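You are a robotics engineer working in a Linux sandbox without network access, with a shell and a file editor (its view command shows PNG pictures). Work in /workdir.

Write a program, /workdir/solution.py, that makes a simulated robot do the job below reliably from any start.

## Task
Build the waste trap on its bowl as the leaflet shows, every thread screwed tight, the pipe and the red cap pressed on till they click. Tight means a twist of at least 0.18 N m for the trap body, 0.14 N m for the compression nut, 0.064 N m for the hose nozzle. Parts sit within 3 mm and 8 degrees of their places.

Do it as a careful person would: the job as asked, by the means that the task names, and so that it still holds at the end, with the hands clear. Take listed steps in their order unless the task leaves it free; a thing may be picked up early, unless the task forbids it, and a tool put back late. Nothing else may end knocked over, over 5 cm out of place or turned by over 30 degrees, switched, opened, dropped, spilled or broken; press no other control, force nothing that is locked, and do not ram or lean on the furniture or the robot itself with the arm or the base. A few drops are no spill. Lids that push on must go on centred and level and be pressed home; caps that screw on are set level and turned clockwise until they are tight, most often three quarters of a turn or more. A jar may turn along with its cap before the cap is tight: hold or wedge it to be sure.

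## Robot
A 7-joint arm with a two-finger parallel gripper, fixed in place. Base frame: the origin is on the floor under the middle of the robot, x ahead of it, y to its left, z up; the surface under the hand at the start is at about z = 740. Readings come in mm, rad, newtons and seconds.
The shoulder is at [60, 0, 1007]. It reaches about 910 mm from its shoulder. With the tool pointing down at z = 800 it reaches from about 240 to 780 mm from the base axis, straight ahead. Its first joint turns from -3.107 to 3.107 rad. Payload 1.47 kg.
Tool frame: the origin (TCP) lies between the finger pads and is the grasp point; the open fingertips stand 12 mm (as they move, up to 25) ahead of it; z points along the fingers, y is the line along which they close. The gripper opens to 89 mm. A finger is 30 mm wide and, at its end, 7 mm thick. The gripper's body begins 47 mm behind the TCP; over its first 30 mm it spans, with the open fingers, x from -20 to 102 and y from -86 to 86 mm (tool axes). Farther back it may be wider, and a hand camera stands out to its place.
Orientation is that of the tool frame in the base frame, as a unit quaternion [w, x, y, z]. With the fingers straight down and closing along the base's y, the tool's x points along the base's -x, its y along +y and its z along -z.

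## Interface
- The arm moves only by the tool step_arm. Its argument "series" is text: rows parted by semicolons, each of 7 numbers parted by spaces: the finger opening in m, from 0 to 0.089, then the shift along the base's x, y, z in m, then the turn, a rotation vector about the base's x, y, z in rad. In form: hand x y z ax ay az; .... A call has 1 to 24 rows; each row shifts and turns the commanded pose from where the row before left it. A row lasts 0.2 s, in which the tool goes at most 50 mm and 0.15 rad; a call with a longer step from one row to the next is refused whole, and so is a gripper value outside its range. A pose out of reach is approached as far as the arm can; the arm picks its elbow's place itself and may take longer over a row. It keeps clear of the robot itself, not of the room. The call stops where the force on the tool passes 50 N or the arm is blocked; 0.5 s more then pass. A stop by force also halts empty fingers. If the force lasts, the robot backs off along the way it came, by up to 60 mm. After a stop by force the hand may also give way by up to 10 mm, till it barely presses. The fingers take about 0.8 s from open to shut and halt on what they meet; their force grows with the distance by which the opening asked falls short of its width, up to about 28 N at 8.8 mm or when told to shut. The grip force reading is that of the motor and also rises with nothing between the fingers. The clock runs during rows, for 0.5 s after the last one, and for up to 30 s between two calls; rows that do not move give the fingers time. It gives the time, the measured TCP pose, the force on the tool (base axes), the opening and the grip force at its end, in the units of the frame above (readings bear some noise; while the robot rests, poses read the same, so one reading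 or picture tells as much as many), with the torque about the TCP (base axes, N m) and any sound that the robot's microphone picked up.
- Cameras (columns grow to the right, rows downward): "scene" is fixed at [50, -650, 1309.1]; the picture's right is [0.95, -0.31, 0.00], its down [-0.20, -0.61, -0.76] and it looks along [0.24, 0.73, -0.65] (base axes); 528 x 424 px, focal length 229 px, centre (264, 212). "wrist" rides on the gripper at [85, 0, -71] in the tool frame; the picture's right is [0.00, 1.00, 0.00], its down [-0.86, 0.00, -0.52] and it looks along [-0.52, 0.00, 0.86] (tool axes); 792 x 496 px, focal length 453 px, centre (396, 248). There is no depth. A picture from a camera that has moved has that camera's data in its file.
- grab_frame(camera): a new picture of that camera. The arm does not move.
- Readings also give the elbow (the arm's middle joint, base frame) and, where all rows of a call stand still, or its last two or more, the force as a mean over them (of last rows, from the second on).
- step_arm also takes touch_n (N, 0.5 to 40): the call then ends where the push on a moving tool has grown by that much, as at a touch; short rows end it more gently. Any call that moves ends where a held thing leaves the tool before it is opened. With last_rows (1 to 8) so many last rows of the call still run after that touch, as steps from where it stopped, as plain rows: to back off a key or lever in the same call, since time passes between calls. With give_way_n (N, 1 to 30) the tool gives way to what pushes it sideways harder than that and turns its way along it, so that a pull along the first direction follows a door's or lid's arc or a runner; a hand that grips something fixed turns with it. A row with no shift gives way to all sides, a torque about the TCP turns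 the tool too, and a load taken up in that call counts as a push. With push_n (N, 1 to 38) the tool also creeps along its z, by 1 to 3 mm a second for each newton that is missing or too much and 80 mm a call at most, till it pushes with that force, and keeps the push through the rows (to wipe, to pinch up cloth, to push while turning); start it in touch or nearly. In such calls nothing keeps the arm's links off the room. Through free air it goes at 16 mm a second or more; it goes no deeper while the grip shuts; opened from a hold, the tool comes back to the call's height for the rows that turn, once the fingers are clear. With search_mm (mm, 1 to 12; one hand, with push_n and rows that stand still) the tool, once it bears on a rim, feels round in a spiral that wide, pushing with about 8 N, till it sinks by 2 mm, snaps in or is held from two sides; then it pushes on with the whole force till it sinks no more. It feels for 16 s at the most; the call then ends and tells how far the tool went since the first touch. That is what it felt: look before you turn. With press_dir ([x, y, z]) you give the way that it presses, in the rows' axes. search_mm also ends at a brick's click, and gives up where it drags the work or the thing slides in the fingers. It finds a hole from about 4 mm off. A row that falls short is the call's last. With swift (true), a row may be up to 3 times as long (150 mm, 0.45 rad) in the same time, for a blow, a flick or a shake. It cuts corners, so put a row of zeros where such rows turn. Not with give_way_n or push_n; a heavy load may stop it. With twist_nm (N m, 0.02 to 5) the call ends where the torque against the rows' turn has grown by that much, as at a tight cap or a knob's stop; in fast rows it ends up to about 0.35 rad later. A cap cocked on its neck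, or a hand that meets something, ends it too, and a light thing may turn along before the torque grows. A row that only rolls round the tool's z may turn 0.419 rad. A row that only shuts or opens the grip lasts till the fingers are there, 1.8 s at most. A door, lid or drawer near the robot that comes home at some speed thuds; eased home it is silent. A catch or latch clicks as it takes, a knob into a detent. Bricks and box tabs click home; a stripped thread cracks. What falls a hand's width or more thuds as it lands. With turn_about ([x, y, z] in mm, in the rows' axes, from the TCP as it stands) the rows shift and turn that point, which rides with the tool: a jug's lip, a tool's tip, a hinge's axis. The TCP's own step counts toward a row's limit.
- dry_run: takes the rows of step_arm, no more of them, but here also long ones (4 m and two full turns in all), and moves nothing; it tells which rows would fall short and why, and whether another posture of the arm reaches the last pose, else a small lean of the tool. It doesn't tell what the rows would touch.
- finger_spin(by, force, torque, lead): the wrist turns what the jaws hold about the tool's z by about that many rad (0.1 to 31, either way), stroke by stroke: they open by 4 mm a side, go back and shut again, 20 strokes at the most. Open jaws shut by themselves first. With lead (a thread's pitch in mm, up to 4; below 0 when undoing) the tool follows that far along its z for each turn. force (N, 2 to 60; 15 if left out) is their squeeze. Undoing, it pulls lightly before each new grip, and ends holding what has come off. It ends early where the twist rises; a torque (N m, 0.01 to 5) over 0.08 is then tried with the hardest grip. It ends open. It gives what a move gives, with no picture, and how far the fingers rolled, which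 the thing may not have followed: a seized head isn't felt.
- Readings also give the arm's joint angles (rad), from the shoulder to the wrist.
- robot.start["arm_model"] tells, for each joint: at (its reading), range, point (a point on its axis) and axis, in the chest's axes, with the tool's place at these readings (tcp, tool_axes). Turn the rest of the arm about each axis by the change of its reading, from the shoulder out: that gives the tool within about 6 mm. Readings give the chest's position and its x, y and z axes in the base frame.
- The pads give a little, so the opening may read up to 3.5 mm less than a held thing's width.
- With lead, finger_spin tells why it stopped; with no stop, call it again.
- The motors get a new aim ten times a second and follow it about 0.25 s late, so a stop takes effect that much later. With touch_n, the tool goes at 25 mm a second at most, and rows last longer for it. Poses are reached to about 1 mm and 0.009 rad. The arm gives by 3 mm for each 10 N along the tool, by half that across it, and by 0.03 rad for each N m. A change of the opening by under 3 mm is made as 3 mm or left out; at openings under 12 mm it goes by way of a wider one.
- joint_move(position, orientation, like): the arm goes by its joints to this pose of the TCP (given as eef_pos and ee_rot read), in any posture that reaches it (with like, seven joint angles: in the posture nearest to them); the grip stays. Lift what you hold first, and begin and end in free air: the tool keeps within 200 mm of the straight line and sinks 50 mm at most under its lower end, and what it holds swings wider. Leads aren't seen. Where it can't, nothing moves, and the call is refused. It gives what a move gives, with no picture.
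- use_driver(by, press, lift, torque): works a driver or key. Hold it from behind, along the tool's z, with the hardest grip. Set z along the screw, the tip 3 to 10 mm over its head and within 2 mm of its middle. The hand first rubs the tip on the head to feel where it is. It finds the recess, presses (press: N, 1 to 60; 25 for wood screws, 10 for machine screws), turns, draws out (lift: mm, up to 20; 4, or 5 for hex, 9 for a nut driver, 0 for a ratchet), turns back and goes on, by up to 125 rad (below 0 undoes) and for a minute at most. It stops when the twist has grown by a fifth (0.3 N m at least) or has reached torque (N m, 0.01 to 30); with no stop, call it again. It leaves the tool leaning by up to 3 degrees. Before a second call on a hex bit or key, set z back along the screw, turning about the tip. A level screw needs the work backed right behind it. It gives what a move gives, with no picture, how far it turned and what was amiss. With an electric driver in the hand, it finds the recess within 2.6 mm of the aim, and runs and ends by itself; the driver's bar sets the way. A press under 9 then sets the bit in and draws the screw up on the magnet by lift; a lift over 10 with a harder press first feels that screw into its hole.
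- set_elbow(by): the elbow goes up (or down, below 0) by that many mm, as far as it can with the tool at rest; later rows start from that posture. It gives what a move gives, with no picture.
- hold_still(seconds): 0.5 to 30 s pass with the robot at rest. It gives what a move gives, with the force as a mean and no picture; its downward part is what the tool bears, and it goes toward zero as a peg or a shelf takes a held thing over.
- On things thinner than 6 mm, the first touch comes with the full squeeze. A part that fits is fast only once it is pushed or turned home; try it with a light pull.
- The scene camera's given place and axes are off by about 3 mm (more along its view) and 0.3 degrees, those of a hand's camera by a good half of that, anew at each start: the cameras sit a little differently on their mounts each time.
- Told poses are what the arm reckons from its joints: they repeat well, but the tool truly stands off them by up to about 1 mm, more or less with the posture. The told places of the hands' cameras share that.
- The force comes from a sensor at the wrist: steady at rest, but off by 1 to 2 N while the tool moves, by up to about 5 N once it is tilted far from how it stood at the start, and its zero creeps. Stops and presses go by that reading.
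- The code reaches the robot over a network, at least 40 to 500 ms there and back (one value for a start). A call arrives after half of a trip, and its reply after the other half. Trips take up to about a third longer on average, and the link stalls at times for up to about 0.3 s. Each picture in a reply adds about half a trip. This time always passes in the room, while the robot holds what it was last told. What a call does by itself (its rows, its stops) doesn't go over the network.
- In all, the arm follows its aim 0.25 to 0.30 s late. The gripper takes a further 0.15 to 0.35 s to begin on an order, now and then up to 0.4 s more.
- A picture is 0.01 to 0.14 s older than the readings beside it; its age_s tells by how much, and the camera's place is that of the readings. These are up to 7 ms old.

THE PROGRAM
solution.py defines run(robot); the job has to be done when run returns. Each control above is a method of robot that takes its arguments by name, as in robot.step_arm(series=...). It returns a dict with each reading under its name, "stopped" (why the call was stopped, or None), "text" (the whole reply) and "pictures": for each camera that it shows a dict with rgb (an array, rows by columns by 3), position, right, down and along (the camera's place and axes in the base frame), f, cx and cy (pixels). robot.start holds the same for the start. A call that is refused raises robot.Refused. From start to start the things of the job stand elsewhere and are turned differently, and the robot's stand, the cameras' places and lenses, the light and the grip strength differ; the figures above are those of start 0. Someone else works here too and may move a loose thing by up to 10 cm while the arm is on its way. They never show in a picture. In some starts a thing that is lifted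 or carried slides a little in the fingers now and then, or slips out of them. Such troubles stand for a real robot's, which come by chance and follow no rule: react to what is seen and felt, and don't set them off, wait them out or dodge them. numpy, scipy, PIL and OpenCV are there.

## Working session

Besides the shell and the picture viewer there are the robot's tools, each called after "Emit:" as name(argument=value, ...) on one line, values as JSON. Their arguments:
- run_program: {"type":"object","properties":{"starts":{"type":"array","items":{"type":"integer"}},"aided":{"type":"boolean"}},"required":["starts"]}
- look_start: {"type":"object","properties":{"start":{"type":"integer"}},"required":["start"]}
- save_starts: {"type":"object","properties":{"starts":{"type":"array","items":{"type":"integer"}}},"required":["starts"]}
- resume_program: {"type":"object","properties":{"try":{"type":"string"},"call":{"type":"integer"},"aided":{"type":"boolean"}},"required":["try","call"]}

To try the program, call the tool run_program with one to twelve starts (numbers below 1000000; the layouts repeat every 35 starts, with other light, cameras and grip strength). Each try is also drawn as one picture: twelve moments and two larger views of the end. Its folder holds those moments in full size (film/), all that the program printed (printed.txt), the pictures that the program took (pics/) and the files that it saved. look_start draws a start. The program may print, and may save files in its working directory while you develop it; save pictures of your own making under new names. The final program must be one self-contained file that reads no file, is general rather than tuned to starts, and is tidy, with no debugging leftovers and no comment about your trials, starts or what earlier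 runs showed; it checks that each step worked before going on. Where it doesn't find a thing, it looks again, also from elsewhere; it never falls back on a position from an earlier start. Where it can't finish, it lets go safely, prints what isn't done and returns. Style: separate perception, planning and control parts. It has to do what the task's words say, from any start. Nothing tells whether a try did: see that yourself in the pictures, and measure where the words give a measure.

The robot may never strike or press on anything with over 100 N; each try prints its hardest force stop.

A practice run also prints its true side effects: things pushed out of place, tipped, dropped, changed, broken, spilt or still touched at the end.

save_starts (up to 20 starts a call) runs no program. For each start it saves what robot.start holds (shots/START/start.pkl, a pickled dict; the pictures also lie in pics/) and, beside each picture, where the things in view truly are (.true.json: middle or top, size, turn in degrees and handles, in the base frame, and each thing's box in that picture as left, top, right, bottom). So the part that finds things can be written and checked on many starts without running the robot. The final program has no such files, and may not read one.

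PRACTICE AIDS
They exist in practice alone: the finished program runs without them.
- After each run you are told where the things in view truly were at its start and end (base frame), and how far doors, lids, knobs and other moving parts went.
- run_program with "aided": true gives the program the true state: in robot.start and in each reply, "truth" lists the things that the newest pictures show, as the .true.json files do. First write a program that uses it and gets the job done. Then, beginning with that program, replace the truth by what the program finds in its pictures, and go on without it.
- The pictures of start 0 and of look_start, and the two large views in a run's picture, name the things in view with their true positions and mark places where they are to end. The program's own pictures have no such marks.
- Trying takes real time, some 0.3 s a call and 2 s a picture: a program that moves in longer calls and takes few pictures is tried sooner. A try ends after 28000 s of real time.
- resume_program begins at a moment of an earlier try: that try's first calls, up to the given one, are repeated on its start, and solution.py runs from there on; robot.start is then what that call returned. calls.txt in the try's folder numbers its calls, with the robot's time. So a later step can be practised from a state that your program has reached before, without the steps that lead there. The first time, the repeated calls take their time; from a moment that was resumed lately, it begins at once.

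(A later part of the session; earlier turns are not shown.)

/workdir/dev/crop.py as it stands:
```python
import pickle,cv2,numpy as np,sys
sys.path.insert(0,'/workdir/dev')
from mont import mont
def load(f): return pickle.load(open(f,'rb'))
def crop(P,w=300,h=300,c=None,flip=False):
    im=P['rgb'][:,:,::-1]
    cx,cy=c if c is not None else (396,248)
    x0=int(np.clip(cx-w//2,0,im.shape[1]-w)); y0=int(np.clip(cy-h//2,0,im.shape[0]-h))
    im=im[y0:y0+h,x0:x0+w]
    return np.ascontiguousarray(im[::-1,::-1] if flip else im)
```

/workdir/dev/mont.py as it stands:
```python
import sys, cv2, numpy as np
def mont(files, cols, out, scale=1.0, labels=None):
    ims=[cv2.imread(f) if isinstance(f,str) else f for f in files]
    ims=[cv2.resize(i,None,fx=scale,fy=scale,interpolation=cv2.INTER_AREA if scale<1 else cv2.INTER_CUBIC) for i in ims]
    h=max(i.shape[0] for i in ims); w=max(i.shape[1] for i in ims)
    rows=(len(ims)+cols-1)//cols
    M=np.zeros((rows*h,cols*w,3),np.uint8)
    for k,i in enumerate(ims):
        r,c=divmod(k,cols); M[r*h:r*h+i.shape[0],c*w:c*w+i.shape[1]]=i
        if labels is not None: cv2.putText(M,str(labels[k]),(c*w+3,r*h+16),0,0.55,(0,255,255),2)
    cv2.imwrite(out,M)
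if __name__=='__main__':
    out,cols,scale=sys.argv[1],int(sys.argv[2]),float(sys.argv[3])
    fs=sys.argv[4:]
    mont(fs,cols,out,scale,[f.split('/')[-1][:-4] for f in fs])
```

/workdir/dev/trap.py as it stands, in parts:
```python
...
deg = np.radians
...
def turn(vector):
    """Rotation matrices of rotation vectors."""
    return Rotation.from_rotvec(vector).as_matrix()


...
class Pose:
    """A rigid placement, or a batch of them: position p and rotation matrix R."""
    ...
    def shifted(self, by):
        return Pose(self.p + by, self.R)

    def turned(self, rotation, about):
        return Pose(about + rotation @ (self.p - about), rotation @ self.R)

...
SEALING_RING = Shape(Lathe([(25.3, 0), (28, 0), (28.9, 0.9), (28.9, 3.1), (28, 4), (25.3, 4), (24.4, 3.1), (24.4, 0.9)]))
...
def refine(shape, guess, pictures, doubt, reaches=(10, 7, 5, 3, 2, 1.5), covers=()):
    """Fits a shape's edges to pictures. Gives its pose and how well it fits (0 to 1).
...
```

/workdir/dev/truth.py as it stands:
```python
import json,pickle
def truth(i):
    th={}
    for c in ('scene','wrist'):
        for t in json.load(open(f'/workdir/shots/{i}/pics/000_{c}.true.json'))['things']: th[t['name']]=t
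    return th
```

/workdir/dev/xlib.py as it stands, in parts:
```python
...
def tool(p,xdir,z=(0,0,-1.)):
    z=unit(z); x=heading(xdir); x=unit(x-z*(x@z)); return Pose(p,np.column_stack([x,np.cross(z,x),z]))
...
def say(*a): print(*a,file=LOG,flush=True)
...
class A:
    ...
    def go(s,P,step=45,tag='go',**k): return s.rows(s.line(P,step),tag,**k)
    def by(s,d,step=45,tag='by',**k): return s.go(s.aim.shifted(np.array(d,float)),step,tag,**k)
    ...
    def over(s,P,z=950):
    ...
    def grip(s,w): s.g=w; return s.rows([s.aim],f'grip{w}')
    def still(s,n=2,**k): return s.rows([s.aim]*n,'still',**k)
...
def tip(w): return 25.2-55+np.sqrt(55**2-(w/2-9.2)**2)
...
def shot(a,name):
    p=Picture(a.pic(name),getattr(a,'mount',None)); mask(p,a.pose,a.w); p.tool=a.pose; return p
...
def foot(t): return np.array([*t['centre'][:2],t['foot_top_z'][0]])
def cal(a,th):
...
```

```bash
cd /workdir; for s in 12 14 7; do echo == $s; grep mount runs/009_start$s/log.txt; python3 - <<E
import re
L=[l for l in open('runs/009_start$s/log.txt') if not l.startswith('    q')]
for i,l in enumerate(L):
    if re.match('sealing|compr|flat',l):
        g=lambda k: re.search(r'F=\[[^]]*\]',L[i+k]).group(0)+re.search(r' w=.*? ff=\S*',L[i+k]).group(0)
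        print(l.split()[0][:4],l.split()[2],'|',g(3),'|',g(5),'|',g(6),L[i+7].strip())
E
done; python3 - <<'E'
import sys,glob; sys.path.insert(0,'dev')
from crop import *
d='runs/009_start14/'
n=[k+str(s) for k in ('seal','comp','flat') for s in (2,4,8)]
mont([crop(load(d+k+'.pkl'),380,280,(396,340)) for k in n],5,'out/a.png',0.9,n)
E
```

```text
== 12
mount [ 0.43 -0.52  0.1 ] [-0.12 -0.11 -0.03] [253.92 420.6  740.3 ]
seal 2 | F=[ 0.   -0.12  0.2 ] w=58.1 ff=5.0 | F=[ 0.1  -0.2   0.31] w=58.1 ff=3.8 | F=[ 0.  -0.1  0.2] w=56.1 ff=0.1 -> [37.0, 578.0, 768.0] 0
seal 4 | F=[-0.03  0.05  0.16] w=58.1 ff=9.1 | F=[-0.16  0.07  0.07] w=56.3 ff=4.4 | F=[0.  0.2 0. ] w=54.3 ff=0.0 -> [37.0, 579.0, 768.0] 0
seal 8 | F=[0.02 0.02 0.23] w=58.1 ff=18.6 | F=[-0.19 -0.01  0.5 ] w=50.4 ff=0.4 | F=[0. 0. 0.] w=49.9 ff=0.2 -> [37.0, 578.0, 768.0] 0
comp 2 | F=[ 0.11  0.11 -0.09] w=45.5 ff=4.9 | F=[-0.08  0.23 -0.14] w=45.5 ff=5.7 | F=[ 0.   0.1 -0.1] w=45.5 ff=5.7 -> [-14.0, 664.0, 786.0] 0
comp 4 | F=[-0.25  0.25  0.08] w=45.1 ff=9.4 | F=[-0.19  0.09 -0.16] w=45.5 ff=10.6 | F=[ 0.  -0.1 -0.1] w=45.5 ff=10.5 -> [-13.0, 665.0, 786.0] 0
comp 8 | F=[0.02 0.19 0.06] w=45.5 ff=18.3 | F=[-0.1   0.22  0.03] w=45.5 ff=18.1 | F=[-0.1  0.2  0. ] w=45.5 ff=18.0 -> [-13.0, 665.0, 786.0] 0
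flat 2 | F=[-0.18  0.21  0.17] w=46.0 ff=4.7 | F=[-0.12  0.24  0.18] w=46.0 ff=5.0 | F=[-0.4  0.1  0.2] w=46.0 ff=5.1 -> [544.0, 102.0, 784.0] 1
flat 4 | F=[-0.14  0.22  0.25] w=46.0 ff=10.2 | F=[-0.18  0.13  0.02] w=46.0 ff=10.4 | F=[0.  0.3 0.1] w=46.0 ff=9.9 -> [544.0, 102.0, 785.0] 1
flat 8 | F=[-0.14  0.04  0.25] w=46.0 ff=19.3 | F=[-0.06  0.04 -0.03] w=46.0 ff=19.4 | F=[-0.3  0.  -0.2] w=46.0 ff=19.7 -> [544.0, 102.0, 784.0] 1
== 14
mount [-1.41 -0.49 -1.62] [0.06 0.08 0.04] [300.36 325.65 740.34]
seal 2 | F=[0.1  0.09 0.15] w=56.4 ff=0.9 | F=[0.19 0.1  0.07] w=56.4 ff=0.6 | F=[ 0.1 -0.2  0.3] w=56.4 ff=0.9 -> [97.0, 448.0, 782.0] 0
seal 4 | F=[-0.05  0.16  0.33] w=56.1 ff=4.8 | F=[-0.07  0.04  0.29] w=56.1 ff=5.1 | F=[0.3 0.2 0. ] w=53.9 ff=0.0 -> [96.0, 449.0, 768.0] 0
seal 8 | F=[0.2  0.01 0.25] w=56.1 ff=16.7 | F=[-0.07 -0.04  0.21] w=56.1 ff=16.1 | F=[-0.1  0.4  0.4] w=49.6 ff=0.0 -> [97.0, 449.0, 769.0] 2
comp 2 | F=[0.05 0.03 0.2 ] w=45.3 ff=2.9 | F=[0.01 0.04 0.15] w=45.3 ff=3.2 | F=[-0.1  0.2 -0.1] w=45.3 ff=3.2 -> [28.0, 522.0, 786.0] 0
comp 4 | F=[ 0.25 -0.06  0.14] w=45.3 ff=11.4 | F=[-0.01 -0.11 -0.12] w=45.3 ff=11.4 | F=[ 0.   0.  -0.2] w=45.3 ff=11.1 -> [28.0, 523.0, 785.0] 0
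comp 8 | F=[ 0.28 -0.29  0.63] w=45.3 ff=23.1 | F=[-0.03  0.08 -0.15] w=45.3 ff=23.1 | F=[ 0.  -0.2  0.1] w=45.3 ff=23.3 -> [27.0, 523.0, 785.0] 0
flat 2 | F=[-0.07  0.43  0.23] w=45.9 ff=3.9 | F=[-0.04  0.21 -0.08] w=45.9 ff=4.0 | F=[-0.3 -0.1  0.1] w=45.9 ff=4.0 -> [485.0, 35.0, 784.0] 1
flat 4 | F=[-0.3   0.53  0.41] w=45.9 ff=10.3 | F=[-0.19  0.16  0.1 ] w=45.6 ff=9.7 | F=[-0.3  0.   0.2] w=45.6 ff=10.1 -> [485.0, 34.0, 784.0] 1
flat 8 | F=[-0.15  0.08  0.42] w=45.9 ff=21.2 | F=[-0.14 -0.07  0.12] w=45.9 ff=21.9 | F=[-0.3 -0.2  0.2] w=45.9 ff=21.6 -> [485.0, 33.0, 784.0] 0
== 7
mount [-1.69  1.79 -1.38] [0.17 0.1  0.01] [362.58 350.12 741.54]
seal 2 | F=[0.34 0.29 0.46] w=57.4 ff=3.1 | F=[-0.16  0.22  0.28] w=57.4 ff=3.2 | F=[-0.1  0.3  0.3] w=55.9 ff=0.1 -> [114.0, 447.0, 768.0] 0
seal 4 | F=[-0.31 -0.6   0.39] w=57.4 ff=6.8 | F=[-0.1  -0.26  0.6 ] w=57.4 ff=7.3 | F=[-0.1  0.   0.5] w=54.4 ff=1.2 -> [115.0, 447.0, 769.0] 2
seal 8 | F=[0.13 0.21 0.44] w=57.4 ff=19.6 | F=[ 0.2  -0.26  0.35] w=57.4 ff=17.0 | F=[-0.2  0.   0.5] w=49.2 ff=0.2 -> [114.0, 455.0, 766.0] 27
comp 2 | F=[-0.72  0.24  1.15] w=45.1 ff=4.2 | F=[-0.19 -0.17  0.31] w=45.1 ff=3.7 | F=[0.1 0.1 0.2] w=45.1 ff=4.7 -> [44.0, 516.0, 785.0] 0
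comp 4 | F=[0.03 0.18 0.87] w=45.1 ff=11.0 | F=[-0.08  0.02  0.59] w=45.1 ff=11.5 | F=[0.2 0.3 0.6] w=45.1 ff=10.9 -> [44.0, 516.0, 785.0] 0
comp 8 | F=[0.43 0.33 0.3 ] w=45.1 ff=21.3 | F=[0.11 0.05 0.21] w=45.1 ff=21.4 | F=[ 0.1 -0.2  0.4] w=45.1 ff=21.3 -> [44.0, 516.0, 786.0] 0
flat 2 | F=[-0.32 -0.06  0.64] w=45.9 ff=4.1 | F=[-0.01  0.2   0.32] w=45.9 ff=4.1 | F=[0.  0.2 0.5] w=45.9 ff=4.0 -> [512.0, 59.0, 784.0] 1
flat 4 | F=[-0.17  0.27  0.67] w=45.9 ff=10.5 | F=[ 0.07 -0.06  0.47] w=45.9 ff=10.0 | F=[-0.4  0.1  0.2] w=45.9 ff=10.2 -> [512.0, 58.0, 784.0] 1
flat 8 | F=[-0.05  0.24  0.79] w=45.9 ff=22.0 | F=[0.27 0.36 0.74] w=45.9 ff=21.8 | F=[0.2 0.2 0.3] w=45.9 ff=22.2 -> [512.0, 59.0, 783.0] 0
```

View /workdir/out/a.png

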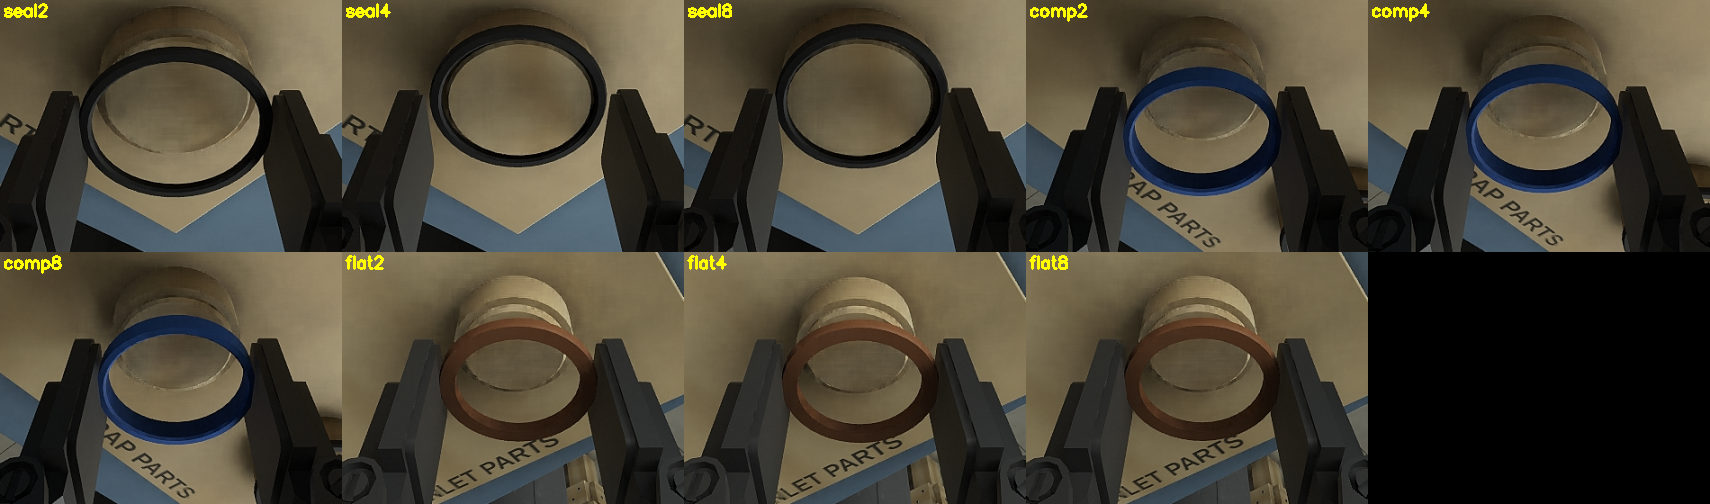

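```bash
cd /workdir; cat > solution.py <<'E'
import sys; sys.path.insert(0,'/workdir/dev')
from xlib import *
from truth import truth
import os
def run(robot):
    st=int(os.getcwd().split('start')[-1]); th=truth(st); a=A(robot); a.truth.update(th)
    a.mount,_=pickle.load(open(f'/workdir/runs/009_start{st}/cal.pk','rb'))
    n,shape,w='sealing ring',SEALING_RING,58
    for k,(h,sq,dy) in enumerate({12:[(-4,3,0),(-4,3,15),(-9,3,0),(-9,6,15)],14:[(-4,4,0),(-4,4,15),(-2,4,0),(-11,4,0)],7:[(-6,2,0),(-6,2,15),(-6,3,0),(-6,3,15)]}[st]):
        c=foot(a.truth[n]); yw=deg(a.truth[n]['yaw']+120+dy); a.g=w+12; a.over(tool(c+[0,0,h+tip(w)+35],yw),z=900 if k==0 else 0); p=shot(a,'x'); c=foot(a.truth[n])
        P,q=refine(shape,Pose(c),[p],(5,0.4,1e-4,0.1)); say('==',h,sq,dy,P.p,q,c)
        a.go(tool(P.p+[0,0,h+tip(w)],yw),step=20); a.still(1); a.grip(w-sq); up=0
        for d in (0,2,2,2,3,5,8):
            if d: a.by([0,0,d]); up+=d
            p=shot(a,f's{k}_{up:02d}'); t=a.truth[n]; P2,q=refine(shape,Pose(foot(t)),[p],(2,2,.1,.1)); say('   ->',up,t['centre'],t['tilt'],t['yaw'],'fit',P2.p,round(np.degrees(P2.tilt),1),'w',a.w,a.last['finger_force'],a.f)
        if t['centre'][2]<775: a.grip(w+12)
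        a.by([0,0,-up],step=4,touch_n=2); a.grip(w+12)
E
```

```text
(no output)
```

Emit:
run_program(starts=[14,12,7], aided=true)

```text
start 14: the program ran to its end; ended at 66 s after 83 calls; force stops 0; side effects: none; picture: runs/010_start14/film.png
truly, at the start (base frame, mm): trap bowl stand middle [301.0, 327.0, 770.0], turned -49.0 degrees; sealing ring middle [97.0, 448.0, 768.0], turned -47.0 degrees; compression washer middle [29.0, 522.0, 769.0], turned -47.0 degrees; flat washer middle [484.0, 37.0, 768.0], turned -50.0 degrees; trap body middle [260.0, 550.0, 787.0], turned -63.0 degrees; compression nut middle [98.0, 666.0, 761.0], turned 159.0 degrees; inlet pipe middle [554.0, 163.0, 797.0], turned -50.0 degrees; hose nozzle middle [484.0, 140.0, 769.0], turned -63.0 degrees; blanking cap middle [489.0, 242.0, 758.0], turned -71.0 degrees; trap parts board middle [115.0, 533.0, 754.0], turned -47.0 degrees; trap leaflet middle [470.0, 602.0, 873.0], turned -48.0 degrees; inlet parts board middle [499.0, 128.0, 759.0], turned -50.0 degrees
truly, at the end (base frame, mm): trap bowl stand middle [301.0, 327.0, 770.0], turned -49.0 degrees; sealing ring middle [100.0, 447.0, 768.0], turned -56.0 degrees; compression washer middle [31.0, 522.0, 769.0], turned -47.0 degrees; flat washer middle [484.0, 37.0, 768.0], turned -50.0 degrees; trap body middle [261.0, 552.0, 787.0], turned -62.0 degrees; compression nut middle [99.0, 666.0, 761.0], turned 159.0 degrees; inlet pipe middle [554.0, 163.0, 797.0], turned -50.0 degrees; hose nozzle middle [484.0, 140.0, 769.0], turned -63.0 degrees; blanking cap middle [489.0, 242.0, 758.0], turned -71.0 degrees; trap parts board middle [116.0, 534.0, 754.0], turned -47.0 degrees;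 trap leaflet middle [470.0, 602.0, 873.0], turned -48.0 degrees

start 12: the program ran to its end; ended at 80 s after 83 calls; force stops 0; side effects: none; picture: runs/010_start12/film.png
truly, at the start (base frame, mm): trap bowl stand middle [254.0, 420.0, 770.0], turned 170.0 degrees; sealing ring middle [36.0, 578.0, 768.0], turned -59.0 degrees; compression washer middle [-14.0, 664.0, 769.0], turned -59.0 degrees; flat washer middle [544.0, 102.0, 768.0], turned -41.0 degrees; trap body middle [218.0, 630.0, 787.0], turned 39.0 degrees; compression nut middle [114.0, 630.0, 761.0], turned 102.0 degrees; inlet pipe middle [594.0, 237.0, 797.0], turned -41.0 degrees; hose nozzle middle [527.0, 184.0, 769.0], turned 75.0 degrees; blanking cap middle [497.0, 309.0, 758.0], turned -144.0 degrees; trap parts board middle [71.0, 657.0, 754.0], turned -59.0 degrees
truly, at the end (base frame, mm): trap bowl stand middle [254.0, 420.0, 770.0], turned 170.0 degrees; sealing ring middle [37.0, 578.0, 768.0], turned -60.0 degrees; compression washer middle [-14.0, 663.0, 769.0], turned -59.0 degrees; flat washer middle [544.0, 102.0, 768.0], turned -41.0 degrees; trap body middle [219.0, 630.0, 787.0], turned 39.0 degrees; compression nut middle [114.0, 630.0, 761.0], turned 103.0 degrees; inlet pipe middle [594.0, 237.0, 797.0], turned -41.0 degrees; hose nozzle middle [527.0, 184.0, 769.0], turned 75.0 degrees; blanking cap middle [497.0, 309.0, 758.0], turned -144.0 degrees; trap parts board middle [72.0, 656.0, 754.0], turned -59.0 degrees

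start 7: the program ran to its end; ended at 78 s after 82 calls; force stops 0; side effects: none; picture: runs/010_start7/film.png
truly, at the start (base frame, mm): trap bowl stand middle [361.0, 350.0, 770.0], turned -149.0 degrees; sealing ring middle [114.0, 448.0, 768.0], turned -44.0 degrees; compression washer middle [43.0, 518.0, 769.0], turned -44.0 degrees; flat washer middle [512.0, 58.0, 768.0], turned -56.0 degrees; trap body middle [279.0, 551.0, 787.0], turned -109.0 degrees; compression nut middle [117.0, 634.0, 761.0], turned 135.0 degrees; inlet pipe middle [549.0, 154.0, 771.0], turned 126.0 degrees; hose nozzle middle [492.0, 128.0, 769.0], turned 147.0 degrees; blanking cap middle [402.0, 115.0, 758.0], turned -62.0 degrees; trap parts board middle [127.0, 533.0, 754.0], turned -44.0 degrees
truly, at the end (base frame, mm): trap bowl stand middle [361.0, 350.0, 770.0], turned -149.0 degrees; sealing ring middle [120.0, 443.0, 767.0], turned -62.0 degrees; compression washer middle [47.0, 518.0, 769.0], turned -44.0 degrees; flat washer middle [512.0, 58.0, 768.0], turned -56.0 degrees; trap body middle [282.0, 551.0, 787.0], turned -109.0 degrees; compression nut middle [121.0, 634.0, 761.0], turned 135.0 degrees; inlet pipe middle [549.0, 154.0, 771.0], turned 126.0 degrees; hose nozzle middle [492.0, 128.0, 769.0], turned 147.0 degrees; blanking cap middle [402.0, 115.0, 758.0], turned -62.0 degrees; trap parts board middle [131.0, 533.0, 754.0], turned -44.0 degrees
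```

```bash
cd /workdir; for s in 12 14 7; do grep "^==\|  ->" runs/010_start$s/log.txt | awk '/^==/{print;next} $2!=2&&$2!=6{print}' | sed 's/fit \[ *[0-9.]* *[0-9.]* */z[/; s/\[[^]]*\]$//'; done
```

```text
== -4 3 0 [ 37.06 578.84 765.85] 0.42310733320600347 
   -> 0 [36.0, 578.0, 768.0] 0 -59.0 z[765.76] 0.6 w 58.1 6.2 
   -> 4 [36.0, 578.0, 768.0] 0 -59.0 z[764.93] 0.2 w 57.2 4.8 
   -> 9 [36.0, 578.0, 768.0] 0 -59.0 z[765.28] 0.6 w 54.8 0.0 
   -> 14 [36.0, 578.0, 768.0] 0 -59.0 z[765.33] 1.0 w 54.8 0.0 
   -> 22 [36.0, 578.0, 768.0] 0 -59.0 z[764.76] 0.6 w 54.8 0.1 
== -4 3 15 [ 36.67 579.15 765.78] 0.38905567007589537 
   -> 0 [36.0, 578.0, 768.0] 0 -59.0 z[765.58] 0.3 w 56.1 2.2 
   -> 4 [36.0, 578.0, 768.0] 1 -59.0 z[765.18] 1.9 w 55.7 1.1 
   -> 9 [36.0, 578.0, 771.0] 0 -59.0 z[768.46] 2.3 w 55.2 1.4 
   -> 14 [36.0, 578.0, 775.0] 0 -59.0 z[772.38] 2.3 w 55.2 0.8 
   -> 22 [36.0, 578.0, 783.0] 0 -59.0 z[781.43] 1.3 w 55.2 0.1 
== -9 3 0 [ 36.7  578.91 765.64] 0.44991079586163313 
   -> 0 [36.0, 578.0, 768.0] 0 -59.0 z[764.99] 0.7 w 57.6 7.4 
   -> 4 [36.0, 578.0, 769.0] 1 -60.0 z[765.71] 0.4 w 56.3 4.2 
   -> 9 [36.0, 578.0, 768.0] 1 -60.0 z[765.04] 1.4 w 56.8 4.7 
   -> 14 [37.0, 578.0, 768.0] 0 -60.0 z[764.33] 2.2 w 54.3 0.0 
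   -> 22 [37.0, 578.0, 768.0] 0 -60.0 z[764.6 ] 1.7 w 54.3 0.1 
== -9 6 15 [ 37.26 579.01 765.39] 0.4338945343706496 
   -> 0 [37.0, 578.0, 768.0] 1 -60.0 z[764.74] 1.5 w 56.1 10.9 
   -> 4 [37.0, 578.0, 769.0] 0 -60.0 z[765.56] 0.1 w 53.9 6.8 
   -> 9 [37.0, 579.0, 769.0] 4 -60.0 z[764.39] 2.7 w 52.8 1.5 
   -> 14 [37.0, 578.0, 768.0] 0 -60.0 z[764.69] 2.1 w 51.7 0.1 
   -> 22 [37.0, 578.0, 768.0] 0 -60.0 z[765.58] 0.8 w 51.9 0.0 
== -4 4 0 [ 96.84 447.47 766.42] 0.5451534295635652 
   -> 0 [97.0, 448.0, 768.0] 1 -47.0 z[764.86] 2.4 w 58.0 9.4 
   -> 4 [97.0, 450.0, 769.0] 2 -53.0 z[764.71] 2.0 w 55.2 2.9 
   -> 9 [98.0, 448.0, 768.0] 0 -56.0 z[765.07] 2.0 w 53.9 0.0 
   -> 14 [98.0, 448.0, 768.0] 0 -56.0 z[766.19] 0.8 w 53.9 0.0 
   -> 22 [98.0, 448.0, 768.0] 0 -56.0 z[766.34] 0.7 w 53.9 0.0 
== -4 4 15 [ 97.71 447.56 766.39] 0.506874335492056 
   -> 0 [98.0, 448.0, 768.0] 0 -56.0 z[765.68] 1.8 w 56.1 5.2 
   -> 4 [98.0, 448.0, 769.0] 0 -56.0 z[766.  ] 1.3 w 54.9 1.4 
   -> 9 [98.0, 447.0, 768.0] 2 -57.0 z[765.39] 1.8 w 53.9 0.1 
   -> 14 [98.0, 447.0, 768.0] 2 -59.0 z[765.51] 1.6 w 53.9 0.1 
   -> 22 [98.0, 447.0, 768.0] 2 -59.0 z[766.24] 1.8 w 53.9 0.1 
== -2 4 0 [ 96.78 446.03 765.44] 0.47730556755539777 
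   -> 0 [97.0, 447.0, 769.0] 3 -57.0 z[764.08] 1.3 w 58.0 9.2 
   -> 4 [97.0, 447.0, 769.0] 3 -57.0 z[765.47] 0.7 w 56.4 3.9 
   -> 9 [99.0, 447.0, 768.0] 5 -56.0 z[763.81] 1.1 w 53.9 0.1 
   -> 14 [99.0, 447.0, 768.0] 5 -56.0 z[763.64] 0.7 w 53.9 0.1 
   -> 22 [99.0, 447.0, 768.0] 5 -56.0 z[763.98] 2.3 w 53.9 0.1 
== -11 4 0 [ 98.74 446.18 763.12] 0.3398577033422338 
   -> 0 [99.0, 447.0, 769.0] 9 -56.0 z[764.47] 1.1 w 57.4 8.9 
   -> 4 [99.0, 447.0, 771.0] 8 -57.0 z[766.29] 0.9 w 57.4 10.4 
   -> 9 [99.0, 447.0, 777.0] 9 -56.0 z[771.85] 0.8 w 57.4 10.2 
   -> 14 [99.0, 447.0, 782.0] 9 -56.0 z[777.07] 0.6 w 57.4 10.6 
   -> 22 [99.0, 447.0, 790.0] 8 -56.0 z[784.14] 1.2 w 57.4 10.4 
== -6 2 0 [115.15 448.31 766.47] 0.4610872187761661 
   -> 0 [115.0, 447.0, 768.0] 0 -45.0 z[764.86] 3.0 w 57.7 3.8 
   -> 4 [115.0, 447.0, 769.0] 1 -45.0 z[765.54] 2.7 w 57.4 2.6 
   -> 9 [115.0, 447.0, 768.0] 1 -47.0 z[765.06] 3.0 w 56.2 1.1 
   -> 14 [115.0, 446.0, 768.0] 2 -47.0 z[765.14] 1.1 w 55.9 0.1 
   -> 22 [115.0, 446.0, 768.0] 2 -47.0 z[765.37] 1.1 w 55.9 0.1 
== -6 2 15 [115.77 445.72 765.23] 0.47679390927879306 
   -> 0 [116.0, 447.0, 768.0] 2 -45.0 z[765.11] 3.5 w 55.9 0.7 
   -> 4 [116.0, 447.0, 772.0] 2 -45.0 z[768.92] 3.8 w 55.9 0.4 
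   -> 9 [116.0, 446.0, 777.0] 2 -45.0 z[775.42] 1.5 w 55.9 0.5 
   -> 14 [116.0, 446.0, 782.0] 2 -45.0 z[781.02] 1.3 w 55.9 0.0 
   -> 22 [116.0, 447.0, 790.0] 2 -46.0 z[787.96] 3.2 w 55.9 0.3 
== -6 3 0 [116.53 447.46 766.18] 0.5181441788136016 
   -> 0 [116.0, 447.0, 768.0] 1 -47.0 z[764.88] 2.6 w 57.7 6.6 
   -> 4 [116.0, 447.0, 769.0] 2 -48.0 z[765.75] 3.1 w 57.4 4.7 
   -> 9 [117.0, 445.0, 768.0] 5 -50.0 z[762.78] 1.8 w 55.5 0.8 
   -> 14 [118.0, 442.0, 767.0] 11 -52.0 z[758.73] 1.9 w 54.8 0.1 
   -> 22 [120.0, 439.0, 766.0] 25 -55.0 z[753.59] 4.9 w 54.8 0.1 
== -6 3 15 [119.13 438.39 751.2 ] 0.19513902605586017 
   -> 0 [119.0, 445.0, 767.0] 28 -62.0 z[752.07] 3.9 w 57.7 16.2 
   -> 4 [119.0, 445.0, 767.0] 28 -62.0 z[752.17] 4.2 w 57.7 17.0 
   -> 9 [121.0, 442.0, 767.0] 28 -62.0 z[753.64] 3.0 w 57.7 15.9 
   -> 14 [121.0, 442.0, 772.0] 28 -63.0 z[758.5 ] 0.5 w 57.7 16.1 
   -> 22 [121.0, 443.0, 781.0] 25 -63.0 z[768.89] 3.1 w 57.7 16.4 
```

```bash
cd /workdir; grep -v "    q" runs/010_start12/log.txt | sed -n '/^== -9 3/,$p' | grep "^#\|^==" | cut -c1-200 | sed 's/dR=\[[^]]*\]//;s/dp=\[[^]]*\]//' | head -26; python3 - <<'E'
import sys,glob; sys.path.insert(0,'dev')
from crop import *
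n=['runs/010_start12/s3_00','runs/010_start12/s3_04','runs/010_start12/s3_09','runs/010_start14/s3_00','runs/010_start14/s3_14','runs/010_start12/s1_22']
mont([(255*(crop(load(k+'.pkl'),340,230,(396,350))/255.)**0.7).astype(np.uint8) for k in n],3,'out/a.png',1.7,n)
E
```

```text
== -9 3 0 [ 36.7  578.91 765.64] 0.44991079586163313 [ 36. 578. 766.]
#44 go t=43.9 p=[ 37.1 579.1 778.6]   F=[0.  0.  0.2] T=[-0.01, -0.01, 0.0] w=69.5 ff=0.2 
#45 still t=44.9 p=[ 37.1 579.1 779. ]   F=[0.07 0.04 0.08] T=[-0.03, 0.0, 0.0] w=69.5 ff=0.0 
#46 grip55 t=46.4 p=[ 37.1 579.1 779. ]   F=[0.04 0.04 0.08] T=[-0.02, 0.0, 0.0] w=57.6 ff=7.4 
#48 by t=47.8 p=[ 36.9 579.1 781.1]   F=[-0.1  0.1 -0.1] T=[-0.02, -0.02, 0.0] w=56.8 ff=4.7 
#50 by t=49.3 p=[ 36.8 579.1 783. ]   F=[0.1 0.1 0. ] T=[-0.02, 0.01, 0.0] w=56.3 ff=4.2 
#52 by t=50.8 p=[ 36.7 579.2 785. ]   F=[ 0.   0.2 -0.1] T=[-0.04, -0.01, -0.01] w=56.8 ff=4.8 
#54 by t=52.2 p=[ 36.8 579.1 787.7]   F=[-0.1  0.   0. ] T=[0.0, -0.03, -0.01] w=56.8 ff=4.7 
#56 by t=53.8 p=[ 36.7 578.9 793. ]   F=[ 0.   0.  -0.2] T=[0.0, -0.01, -0.01] w=54.3 ff=0.0 ['stopped in row 1: the held thing left the tool; the commanded
#58 by t=55.3 p=[ 36.8 578.6 801.2]   F=[ 0.   0.1 -0.2] T=[-0.02, 0.0, -0.01] w=54.3 ff=0.1 
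#60 grip70 t=57.2 p=[ 36.8 578.5 800.9]   F=[-0.03  0.18 -0.09] T=[-0.02, 0.01, -0.01] w=69.5 ff=0.0 
#61 by t=59.2 p=[ 36.9 578.5 778.6]   F=[0.  0.2 0.2] T=[-0.04, 0.0, 0.0] w=69.5 ff=0.1 
#62 grip70 t=60.3 p=[ 36.8 578.7 779. ]   F=[-0.06  0.14  0.17] T=[-0.03, -0.04, 0.0] w=69.5 ff=0.1 
#63 over t=61.7 p=[ 37.3 577.8 812.7]   F=[0.1 0.  0. ] T=[0.0, 0.0, 0.01] w=69.5 ff=0.1 
== -9 6 15 [ 37.26 579.01 765.39] 0.4338945343706496 [ 37. 578. 766.]
#65 go t=63.3 p=[ 37.8 579.3 778. ]   F=[-0.1  0.2  0. ] T=[-0.03, -0.01, 0.0] w=69.5 ff=0.0 
#66 still t=64.4 p=[ 37.6 578.9 777.8]   F=[-0.08  0.16 -0.05] T=[-0.02, -0.02, 0.0] w=69.5 ff=0.1 
#67 grip52 t=65.8 p=[ 37.6 578.9 777.9]   F=[-0.08  0.11  0.01] T=[-0.02, -0.03, 0.0] w=56.1 ff=10.9 
#69 by t=67.2 p=[ 37.4 578.9 779.8]   F=[-0.3  0.1 -0.2] T=[-0.01, -0.02, -0.01] w=53.9 ff=6.3 
#71 by t=68.7 p=[ 37.4 578.7 781.4]   F=[-0.1 -0.1 -1. ] T=[-0.03, -0.02, -0.03] w=53.9 ff=6.8 
#73 by t=70.1 p=[ 37.6 578.8 784. ]   F=[-0.1  0.6 -2.6] T=[-0.01, -0.04, 0.01] w=53.7 ff=6.3 
#75 by t=72.0 p=[ 37.6 579.3 788. ]   F=[-0.1  0.4  1. ] T=[-0.01, -0.03, 0.0] w=52.8 ff=1.5 ['stopped in row 1: the held thing left the tool; the commanded po
#77 by t=73.6 p=[ 37.5 579.1 792.8]   F=[-0.3  0.2 -0.3] T=[-0.04, -0.05, 0.0] w=51.7 ff=0.1 ['stopped in row 1: the held thing left the tool; the commanded po
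#79 by t=75.0 p=[ 37.8 578.9 801.1]   F=[ 0.   0.1 -0.2] T=[-0.01, -0.01, -0.01] w=51.9 ff=0.0 
#81 grip70 t=77.1 p=[ 37.7 578.9 801.1]   F=[-0.05  0.05 -0.2 ] T=[0.0, -0.02, -0.01] w=69.5 ff=0.0 
#82 by t=79.1 p=[ 37.5 579.1 778.4]   F=[-0.1  0.  -0.1] T=[0.0, -0.02, 0.0] w=69.5 ff=0.1 
```

View /workdir/out/a.png

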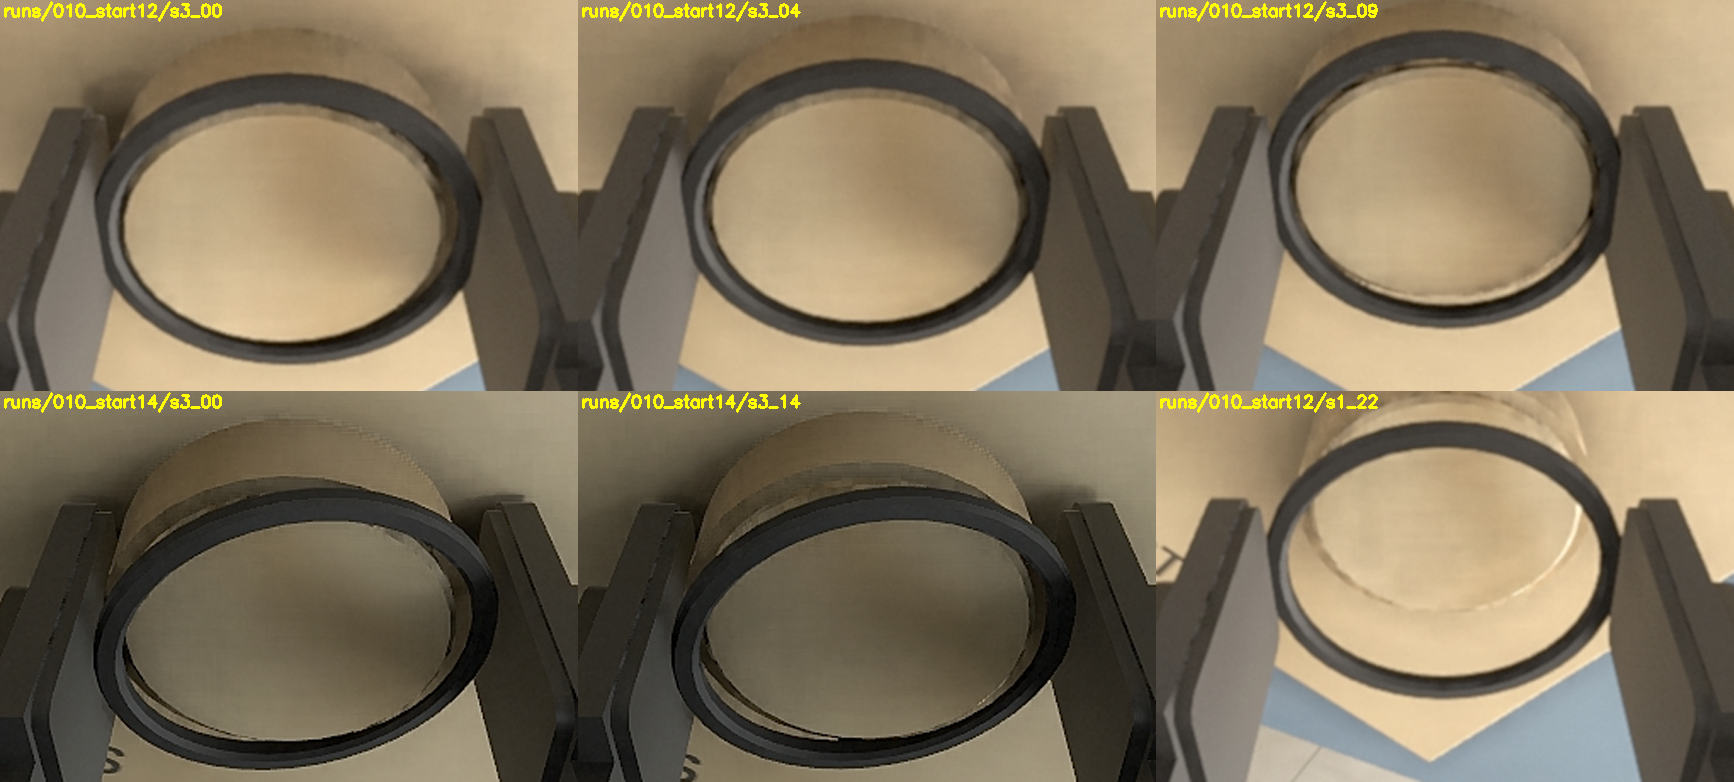

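```bash
cd /workdir; cat > solution.py <<'E'
import sys; sys.path.insert(0,'/workdir/dev')
from xlib import *
from truth import truth
import os
TR={12:[(-11,56,0,0,0),(-11,56,15,0,0),(-11,57,0,0,0),(-11,55,15,0,0),(-11,55,7,0,0),(-11,55,0,0,0),(-11,54,15,0,0),(-11,50,15,0,0)],
14:[(-6,56,0,8,0),(-6,54,15,8,0),(-6,54,0,8,0),(-6,50,15,8,0),(-6,50,0,8,0),(-6,54,0,4,0),(-6,54,15,4,0),(-6,40,15,8,0)],
7:[(-5,56,0,0,20),(-5,55,15,0,20),(-5,54,15,0,20),(-5,54,0,0,20),(-5,50,15,0,20),(-5,50,0,0,20),(-5,54,15,0,-20),(-5,54,7,0,-20)],
8:[(-4,57,0,0,0),(-4,56,0,0,0),(-4,57,7,0,0),(-4,56,7,0,0),(-4,56,15,0,0),(-4,55,7,0,0),(-4,55,15,0,0),(-2,56,15,0,0)]}
def run(robot):
    st=int(os.getcwd().split('start')[-1]); th=truth(st); a=A(robot); a.truth.update(th)
    if st==8: cal(a,th)
    else: a.mount,_=pickle.load(open(f'/workdir/runs/009_start{st}/cal.pk','rb'))
    n,shape,w='sealing ring',SEALING_RING,58
    for k,(h,cmd,dy,roll,pitch) in enumerate(TR[st]):
        c=foot(a.truth[n]); yw=deg(a.truth[n]['yaw']+120+dy); a.g=w+12; a.over(tool(c+[0,0,h+tip(w)+35],yw),z=900 if k==0 else 0); p=shot(a,'x'); t=a.truth[n]; c=foot(t)
        P,q=refine(shape,Pose(c),[p],(5,0.4,1e-4,0.1))
        T=tool(P.p+[0,0,h+tip(w)],yw); T=T.turned(turn(T.R@deg([roll,pitch,0])),P.p+[0,0,2])
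        a.go(T.shifted([0,0,10])); a.go(T,step=5); a.still(1); a.grip(cmd); s=f'{a.w}/{a.last["finger_force"]}'
        for d in (3,17):
            a.by([0,0,d],step=5); s+=f' {a.w}/{a.last["finger_force"]}'
        a.still(10); p=shot(a,f's{k}'); t2=a.truth[n]; say('==',TR[st][k],'tilt0',t['tilt'],s,f'{a.w}/{a.last["finger_force"]}','rise',t2['centre'][2]-768,'tilt',t2['tilt'])
        if t2['centre'][2]<775: a.grip(w+12)
        else: a.by([0,0,768.5-t2['centre'][2]],step=4,touch_n=2); a.grip(w+12)
E
```

```text
(no output)
```

Emit:
run_program(starts=[14,12,7,8], aided=true)

```text
start 14: the program ran to its end; ended at 102 s after 88 calls; force stops 0; side effects: none; picture: runs/011_start14/film.png
truly, at the start (base frame, mm): trap bowl stand middle [301.0, 327.0, 770.0], turned -49.0 degrees; sealing ring middle [97.0, 448.0, 768.0], turned -47.0 degrees; compression washer middle [29.0, 522.0, 769.0], turned -47.0 degrees; flat washer middle [484.0, 37.0, 768.0], turned -50.0 degrees; trap body middle [260.0, 550.0, 787.0], turned -63.0 degrees; compression nut middle [98.0, 666.0, 761.0], turned 159.0 degrees; inlet pipe middle [554.0, 163.0, 797.0], turned -50.0 degrees; hose nozzle middle [484.0, 140.0, 769.0], turned -63.0 degrees; blanking cap middle [489.0, 242.0, 758.0], turned -71.0 degrees; trap parts board middle [115.0, 533.0, 754.0], turned -47.0 degrees; trap leaflet middle [470.0, 602.0, 873.0], turned -48.0 degrees; inlet parts board middle [499.0, 128.0, 759.0], turned -50.0 degrees
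truly, at the end (base frame, mm): trap bowl stand middle [301.0, 327.0, 770.0], turned -49.0 degrees; sealing ring middle [74.0, 453.0, 768.0], turned -56.0 degrees; compression washer middle [13.0, 534.0, 769.0], turned -52.0 degrees; flat washer middle [484.0, 37.0, 768.0], turned -50.0 degrees; trap body middle [244.0, 544.0, 787.0], turned -66.0 degrees; compression nut middle [92.0, 671.0, 761.0], turned 154.0 degrees; inlet pipe middle [554.0, 163.0, 797.0], turned -50.0 degrees; hose nozzle middle [484.0, 140.0, 769.0], turned -63.0 degrees; blanking cap middle [489.0, 242.0, 758.0], turned -71.0 degrees; trap parts board middle [98.0, 538.0, 754.0], turned -52.0 degrees; trap leaflet middle [470.0, 602.0, 873.0], turned -48.0 degrees

start 12: the program ran to its end; ended at 114 s after 89 calls; force stops 0; side effects: none; picture: runs/011_start12/film.png
truly, at the start (base frame, mm): trap bowl stand middle [254.0, 420.0, 770.0], turned 170.0 degrees; sealing ring middle [36.0, 578.0, 768.0], turned -59.0 degrees; compression washer middle [-14.0, 664.0, 769.0], turned -59.0 degrees; flat washer middle [544.0, 102.0, 768.0], turned -41.0 degrees; trap body middle [218.0, 630.0, 787.0], turned 39.0 degrees; compression nut middle [114.0, 630.0, 761.0], turned 102.0 degrees; inlet pipe middle [594.0, 237.0, 797.0], turned -41.0 degrees; hose nozzle middle [527.0, 184.0, 769.0], turned 75.0 degrees; blanking cap middle [497.0, 309.0, 758.0], turned -144.0 degrees; trap parts board middle [71.0, 657.0, 754.0], turned -59.0 degrees
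truly, at the end (base frame, mm): trap bowl stand middle [254.0, 420.0, 770.0], turned 170.0 degrees; sealing ring middle [35.0, 579.0, 768.0], turned -62.0 degrees; compression washer middle [-13.0, 662.0, 769.0], turned -59.0 degrees; flat washer middle [544.0, 102.0, 768.0], turned -41.0 degrees; trap body middle [217.0, 629.0, 787.0], turned 40.0 degrees; compression nut middle [114.0, 629.0, 761.0], turned 103.0 degrees; inlet pipe middle [594.0, 237.0, 797.0], turned -41.0 degrees; hose nozzle middle [527.0, 184.0, 769.0], turned 75.0 degrees; blanking cap middle [497.0, 309.0, 758.0], turned -144.0 degrees; trap parts board middle [72.0, 655.0, 754.0], turned -59.0 degrees

start 7: the program ran to its end; ended at 120 s after 88 calls; force stops 0; side effects: none; picture: runs/011_start7/film.png
truly, at the start (base frame, mm): trap bowl stand middle [361.0, 350.0, 770.0], turned -149.0 degrees; sealing ring middle [114.0, 448.0, 768.0], turned -44.0 degrees; compression washer middle [43.0, 518.0, 769.0], turned -44.0 degrees; flat washer middle [512.0, 58.0, 768.0], turned -56.0 degrees; trap body middle [279.0, 551.0, 787.0], turned -109.0 degrees; compression nut middle [117.0, 634.0, 761.0], turned 135.0 degrees; inlet pipe middle [549.0, 154.0, 771.0], turned 126.0 degrees; hose nozzle middle [492.0, 128.0, 769.0], turned 147.0 degrees; blanking cap middle [402.0, 115.0, 758.0], turned -62.0 degrees; trap parts board middle [127.0, 533.0, 754.0], turned -44.0 degrees
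truly, at the end (base frame, mm): trap bowl stand middle [361.0, 350.0, 770.0], turned -149.0 degrees; sealing ring middle [115.0, 446.0, 768.0], turned -53.0 degrees; compression washer middle [43.0, 510.0, 769.0], turned -44.0 degrees; flat washer middle [512.0, 58.0, 768.0], turned -56.0 degrees; trap body middle [278.0, 544.0, 787.0], turned -108.0 degrees; compression nut middle [116.0, 626.0, 761.0], turned 135.0 degrees; inlet pipe middle [549.0, 154.0, 771.0], turned 126.0 degrees; hose nozzle middle [492.0, 128.0, 769.0], turned 147.0 degrees; blanking cap middle [402.0, 115.0, 758.0], turned -62.0 degrees; trap parts board middle [128.0, 525.0, 754.0], turned -44.0 degrees

start 8: the program ran to its end; ended at 119 s after 99 calls; force stops 0; side effects: none; picture: runs/011_start8/film.png
truly, at the start (base frame, mm): trap bowl stand middle [358.0, 354.0, 770.0], turned 7.0 degrees; sealing ring middle [162.0, 489.0, 768.0], turned -41.0 degrees; compression washer middle [87.0, 555.0, 769.0], turned -41.0 degrees; flat washer middle [520.0, 72.0, 768.0], turned -49.0 degrees; trap body middle [298.0, 614.0, 787.0], turned 60.0 degrees; compression nut middle [121.0, 666.0, 761.0], turned -167.0 degrees; inlet pipe middle [587.0, 200.0, 797.0], turned -49.0 degrees; hose nozzle middle [609.0, 84.0, 769.0], turned -46.0 degrees; blanking cap middle [553.0, 325.0, 758.0], turned -112.0 degrees; trap leaflet middle [567.0, 585.0, 873.0], turned -49.0 degrees; inlet parts board middle [533.0, 164.0, 759.0], turned -49.0 degrees
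truly, at the end (base frame, mm): trap bowl stand middle [358.0, 354.0, 770.0], turned 7.0 degrees; sealing ring middle [161.0, 490.0, 768.0], turned -51.0 degrees; compression washer middle [86.0, 556.0, 769.0], turned -41.0 degrees; trap body middle [298.0, 614.0, 787.0], turned 59.0 degrees; compression nut middle [121.0, 666.0, 761.0], turned -167.0 degrees; inlet pipe middle [587.0, 200.0, 797.0], turned -49.0 degrees; hose nozzle middle [609.0, 84.0, 769.0], turned -46.0 degrees; trap parts board middle [170.0, 575.0, 754.0], turned -41.0 degrees; trap leaflet middle [567.0, 585.0, 873.0], turned -49.0 degrees
```

```bash
cd /workdir; for s in 12 14 7 8; do grep "^==" runs/011_start$s/log.txt; done
```

```text
== (-11, 56, 0, 0, 0) tilt0 0 57.6/4.2 57.6/3.9 56.1/0.0 56.1/0.0 rise 0.0 tilt 0
== (-11, 56, 15, 0, 0) tilt0 0 56.1/0.1 56.1/0.0 56.1/0.1 56.1/0.0 rise 11.0 tilt 0
== (-11, 57, 0, 0, 0) tilt0 0 57.6/1.4 57.2/1.1 57.6/0.6 56.8/0.0 rise 0.0 tilt 0
== (-11, 55, 15, 0, 0) tilt0 0 55.7/1.9 55.7/0.9 55.7/1.7 54.8/0.1 rise 0.0 tilt 0
== (-11, 55, 7, 0, 0) tilt0 0 57.2/5.0 56.8/3.9 55.7/0.5 55.7/1.4 rise 0.0 tilt 0
== (-11, 55, 0, 0, 0) tilt0 0 57.6/7.6 55.7/2.2 55.2/0.7 54.3/0.2 rise 0.0 tilt 0
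== (-11, 54, 15, 0, 0) tilt0 0 55.7/5.4 55.2/3.7 54.3/2.1 53.7/0.1 rise 0.0 tilt 0
== (-11, 50, 15, 0, 0) tilt0 0 55.7/15.2 53.9/10.9 48.0/0.1 49.5/0.0 rise 0.0 tilt 6
== (-6, 56, 0, 8, 0) tilt0 0 57.7/3.5 56.4/0.9 56.1/0.2 56.1/0.1 rise 0.0 tilt 4
== (-6, 54, 15, 8, 0) tilt0 4 57.7/8.1 57.7/8.1 53.9/0.1 53.9/0.0 rise 0.0 tilt 0
== (-6, 54, 0, 8, 0) tilt0 0 57.7/8.1 54.2/1.1 53.9/0.8 53.6/0.1 rise 0.0 tilt 1
== (-6, 50, 15, 8, 0) tilt0 0 54.2/11.2 54.2/9.6 49.6/0.0 49.6/0.1 rise 0.0 tilt 0
== (-6, 50, 0, 8, 0) tilt0 0 56.7/16.5 55.5/13.0 49.6/0.2 49.6/0.1 rise 0.0 tilt 0
== (-6, 54, 0, 4, 0) tilt0 0 57.7/9.0 56.4/4.9 53.9/0.0 53.9/0.0 rise 0.0 tilt 2
== (-6, 54, 15, 4, 0) tilt0 2 56.1/4.4 55.2/2.4 53.6/0.1 53.6/0.0 rise 0.0 tilt 0
== (-6, 40, 15, 8, 0) tilt0 0 55.5/27.6 52.4/28.3 39.7/0.0 39.7/0.0 rise 0.0 tilt 2
== (-5, 56, 0, 0, 20) tilt0 0 58.1/4.0 57.7/2.7 55.9/0.0 55.9/0.1 rise 0.0 tilt 0
== (-5, 55, 15, 0, 20) tilt0 0 55.9/2.5 55.5/1.0 54.8/0.0 54.8/0.1 rise 0.0 tilt 0
== (-5, 54, 15, 0, 20) tilt0 0 55.9/4.6 55.5/3.8 54.4/0.5 54.0/0.0 rise 0.0 tilt 0
== (-5, 54, 0, 0, 20) tilt0 0 58.1/9.3 56.2/4.5 54.0/0.0 54.0/0.1 rise 0.0 tilt 0
== (-5, 50, 15, 0, 20) tilt0 0 55.9/16.3 53.6/12.4 47.7/0.1 50.3/0.0 rise 0.0 tilt 0
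== (-5, 50, 0, 0, 20) tilt0 0 58.1/21.3 54.4/12.9 48.8/0.1 48.8/0.0 rise 0.0 tilt 7
== (-5, 54, 15, 0, -20) tilt0 7 55.9/5.2 55.9/4.7 54.0/0.1 55.9/5.3 rise 3.0 tilt 7
== (-5, 54, 7, 0, -20) tilt0 27 57.0/18.1 57.0/17.4 55.9/5.1 55.9/4.1 rise 0.0 tilt 25
== (-4, 57, 0, 0, 0) tilt0 0 58.1/1.9 57.5/1.3 56.8/0.2 56.8/0.1 rise 0.0 tilt 0
== (-4, 56, 0, 0, 0) tilt0 0 58.1/3.9 57.5/3.2 56.1/0.2 56.1/0.0 rise 0.0 tilt 0
== (-4, 57, 7, 0, 0) tilt0 0 57.5/1.4 57.5/1.2 56.8/0.3 56.8/0.0 rise 0.0 tilt 0
== (-4, 56, 7, 0, 0) tilt0 0 57.1/2.8 56.4/0.8 56.1/0.1 56.1/0.0 rise 0.0 tilt 0
== (-4, 56, 15, 0, 0) tilt0 0 56.1/0.3 56.1/0.6 56.1/0.5 56.1/0.3 rise 20.0 tilt 0
== (-4, 55, 7, 0, 0) tilt0 0 57.1/4.7 56.8/3.4 55.1/0.0 55.1/0.0 rise 0.0 tilt 3
== (-4, 55, 15, 0, 0) tilt0 3 56.1/2.1 55.8/0.5 55.8/1.1 55.1/0.0 rise 0.0 tilt 3
== (-2, 56, 15, 0, 0) tilt0 3 56.1/0.2 56.1/0.1 56.1/0.8 56.1/0.3 rise 17.0 tilt 3
```

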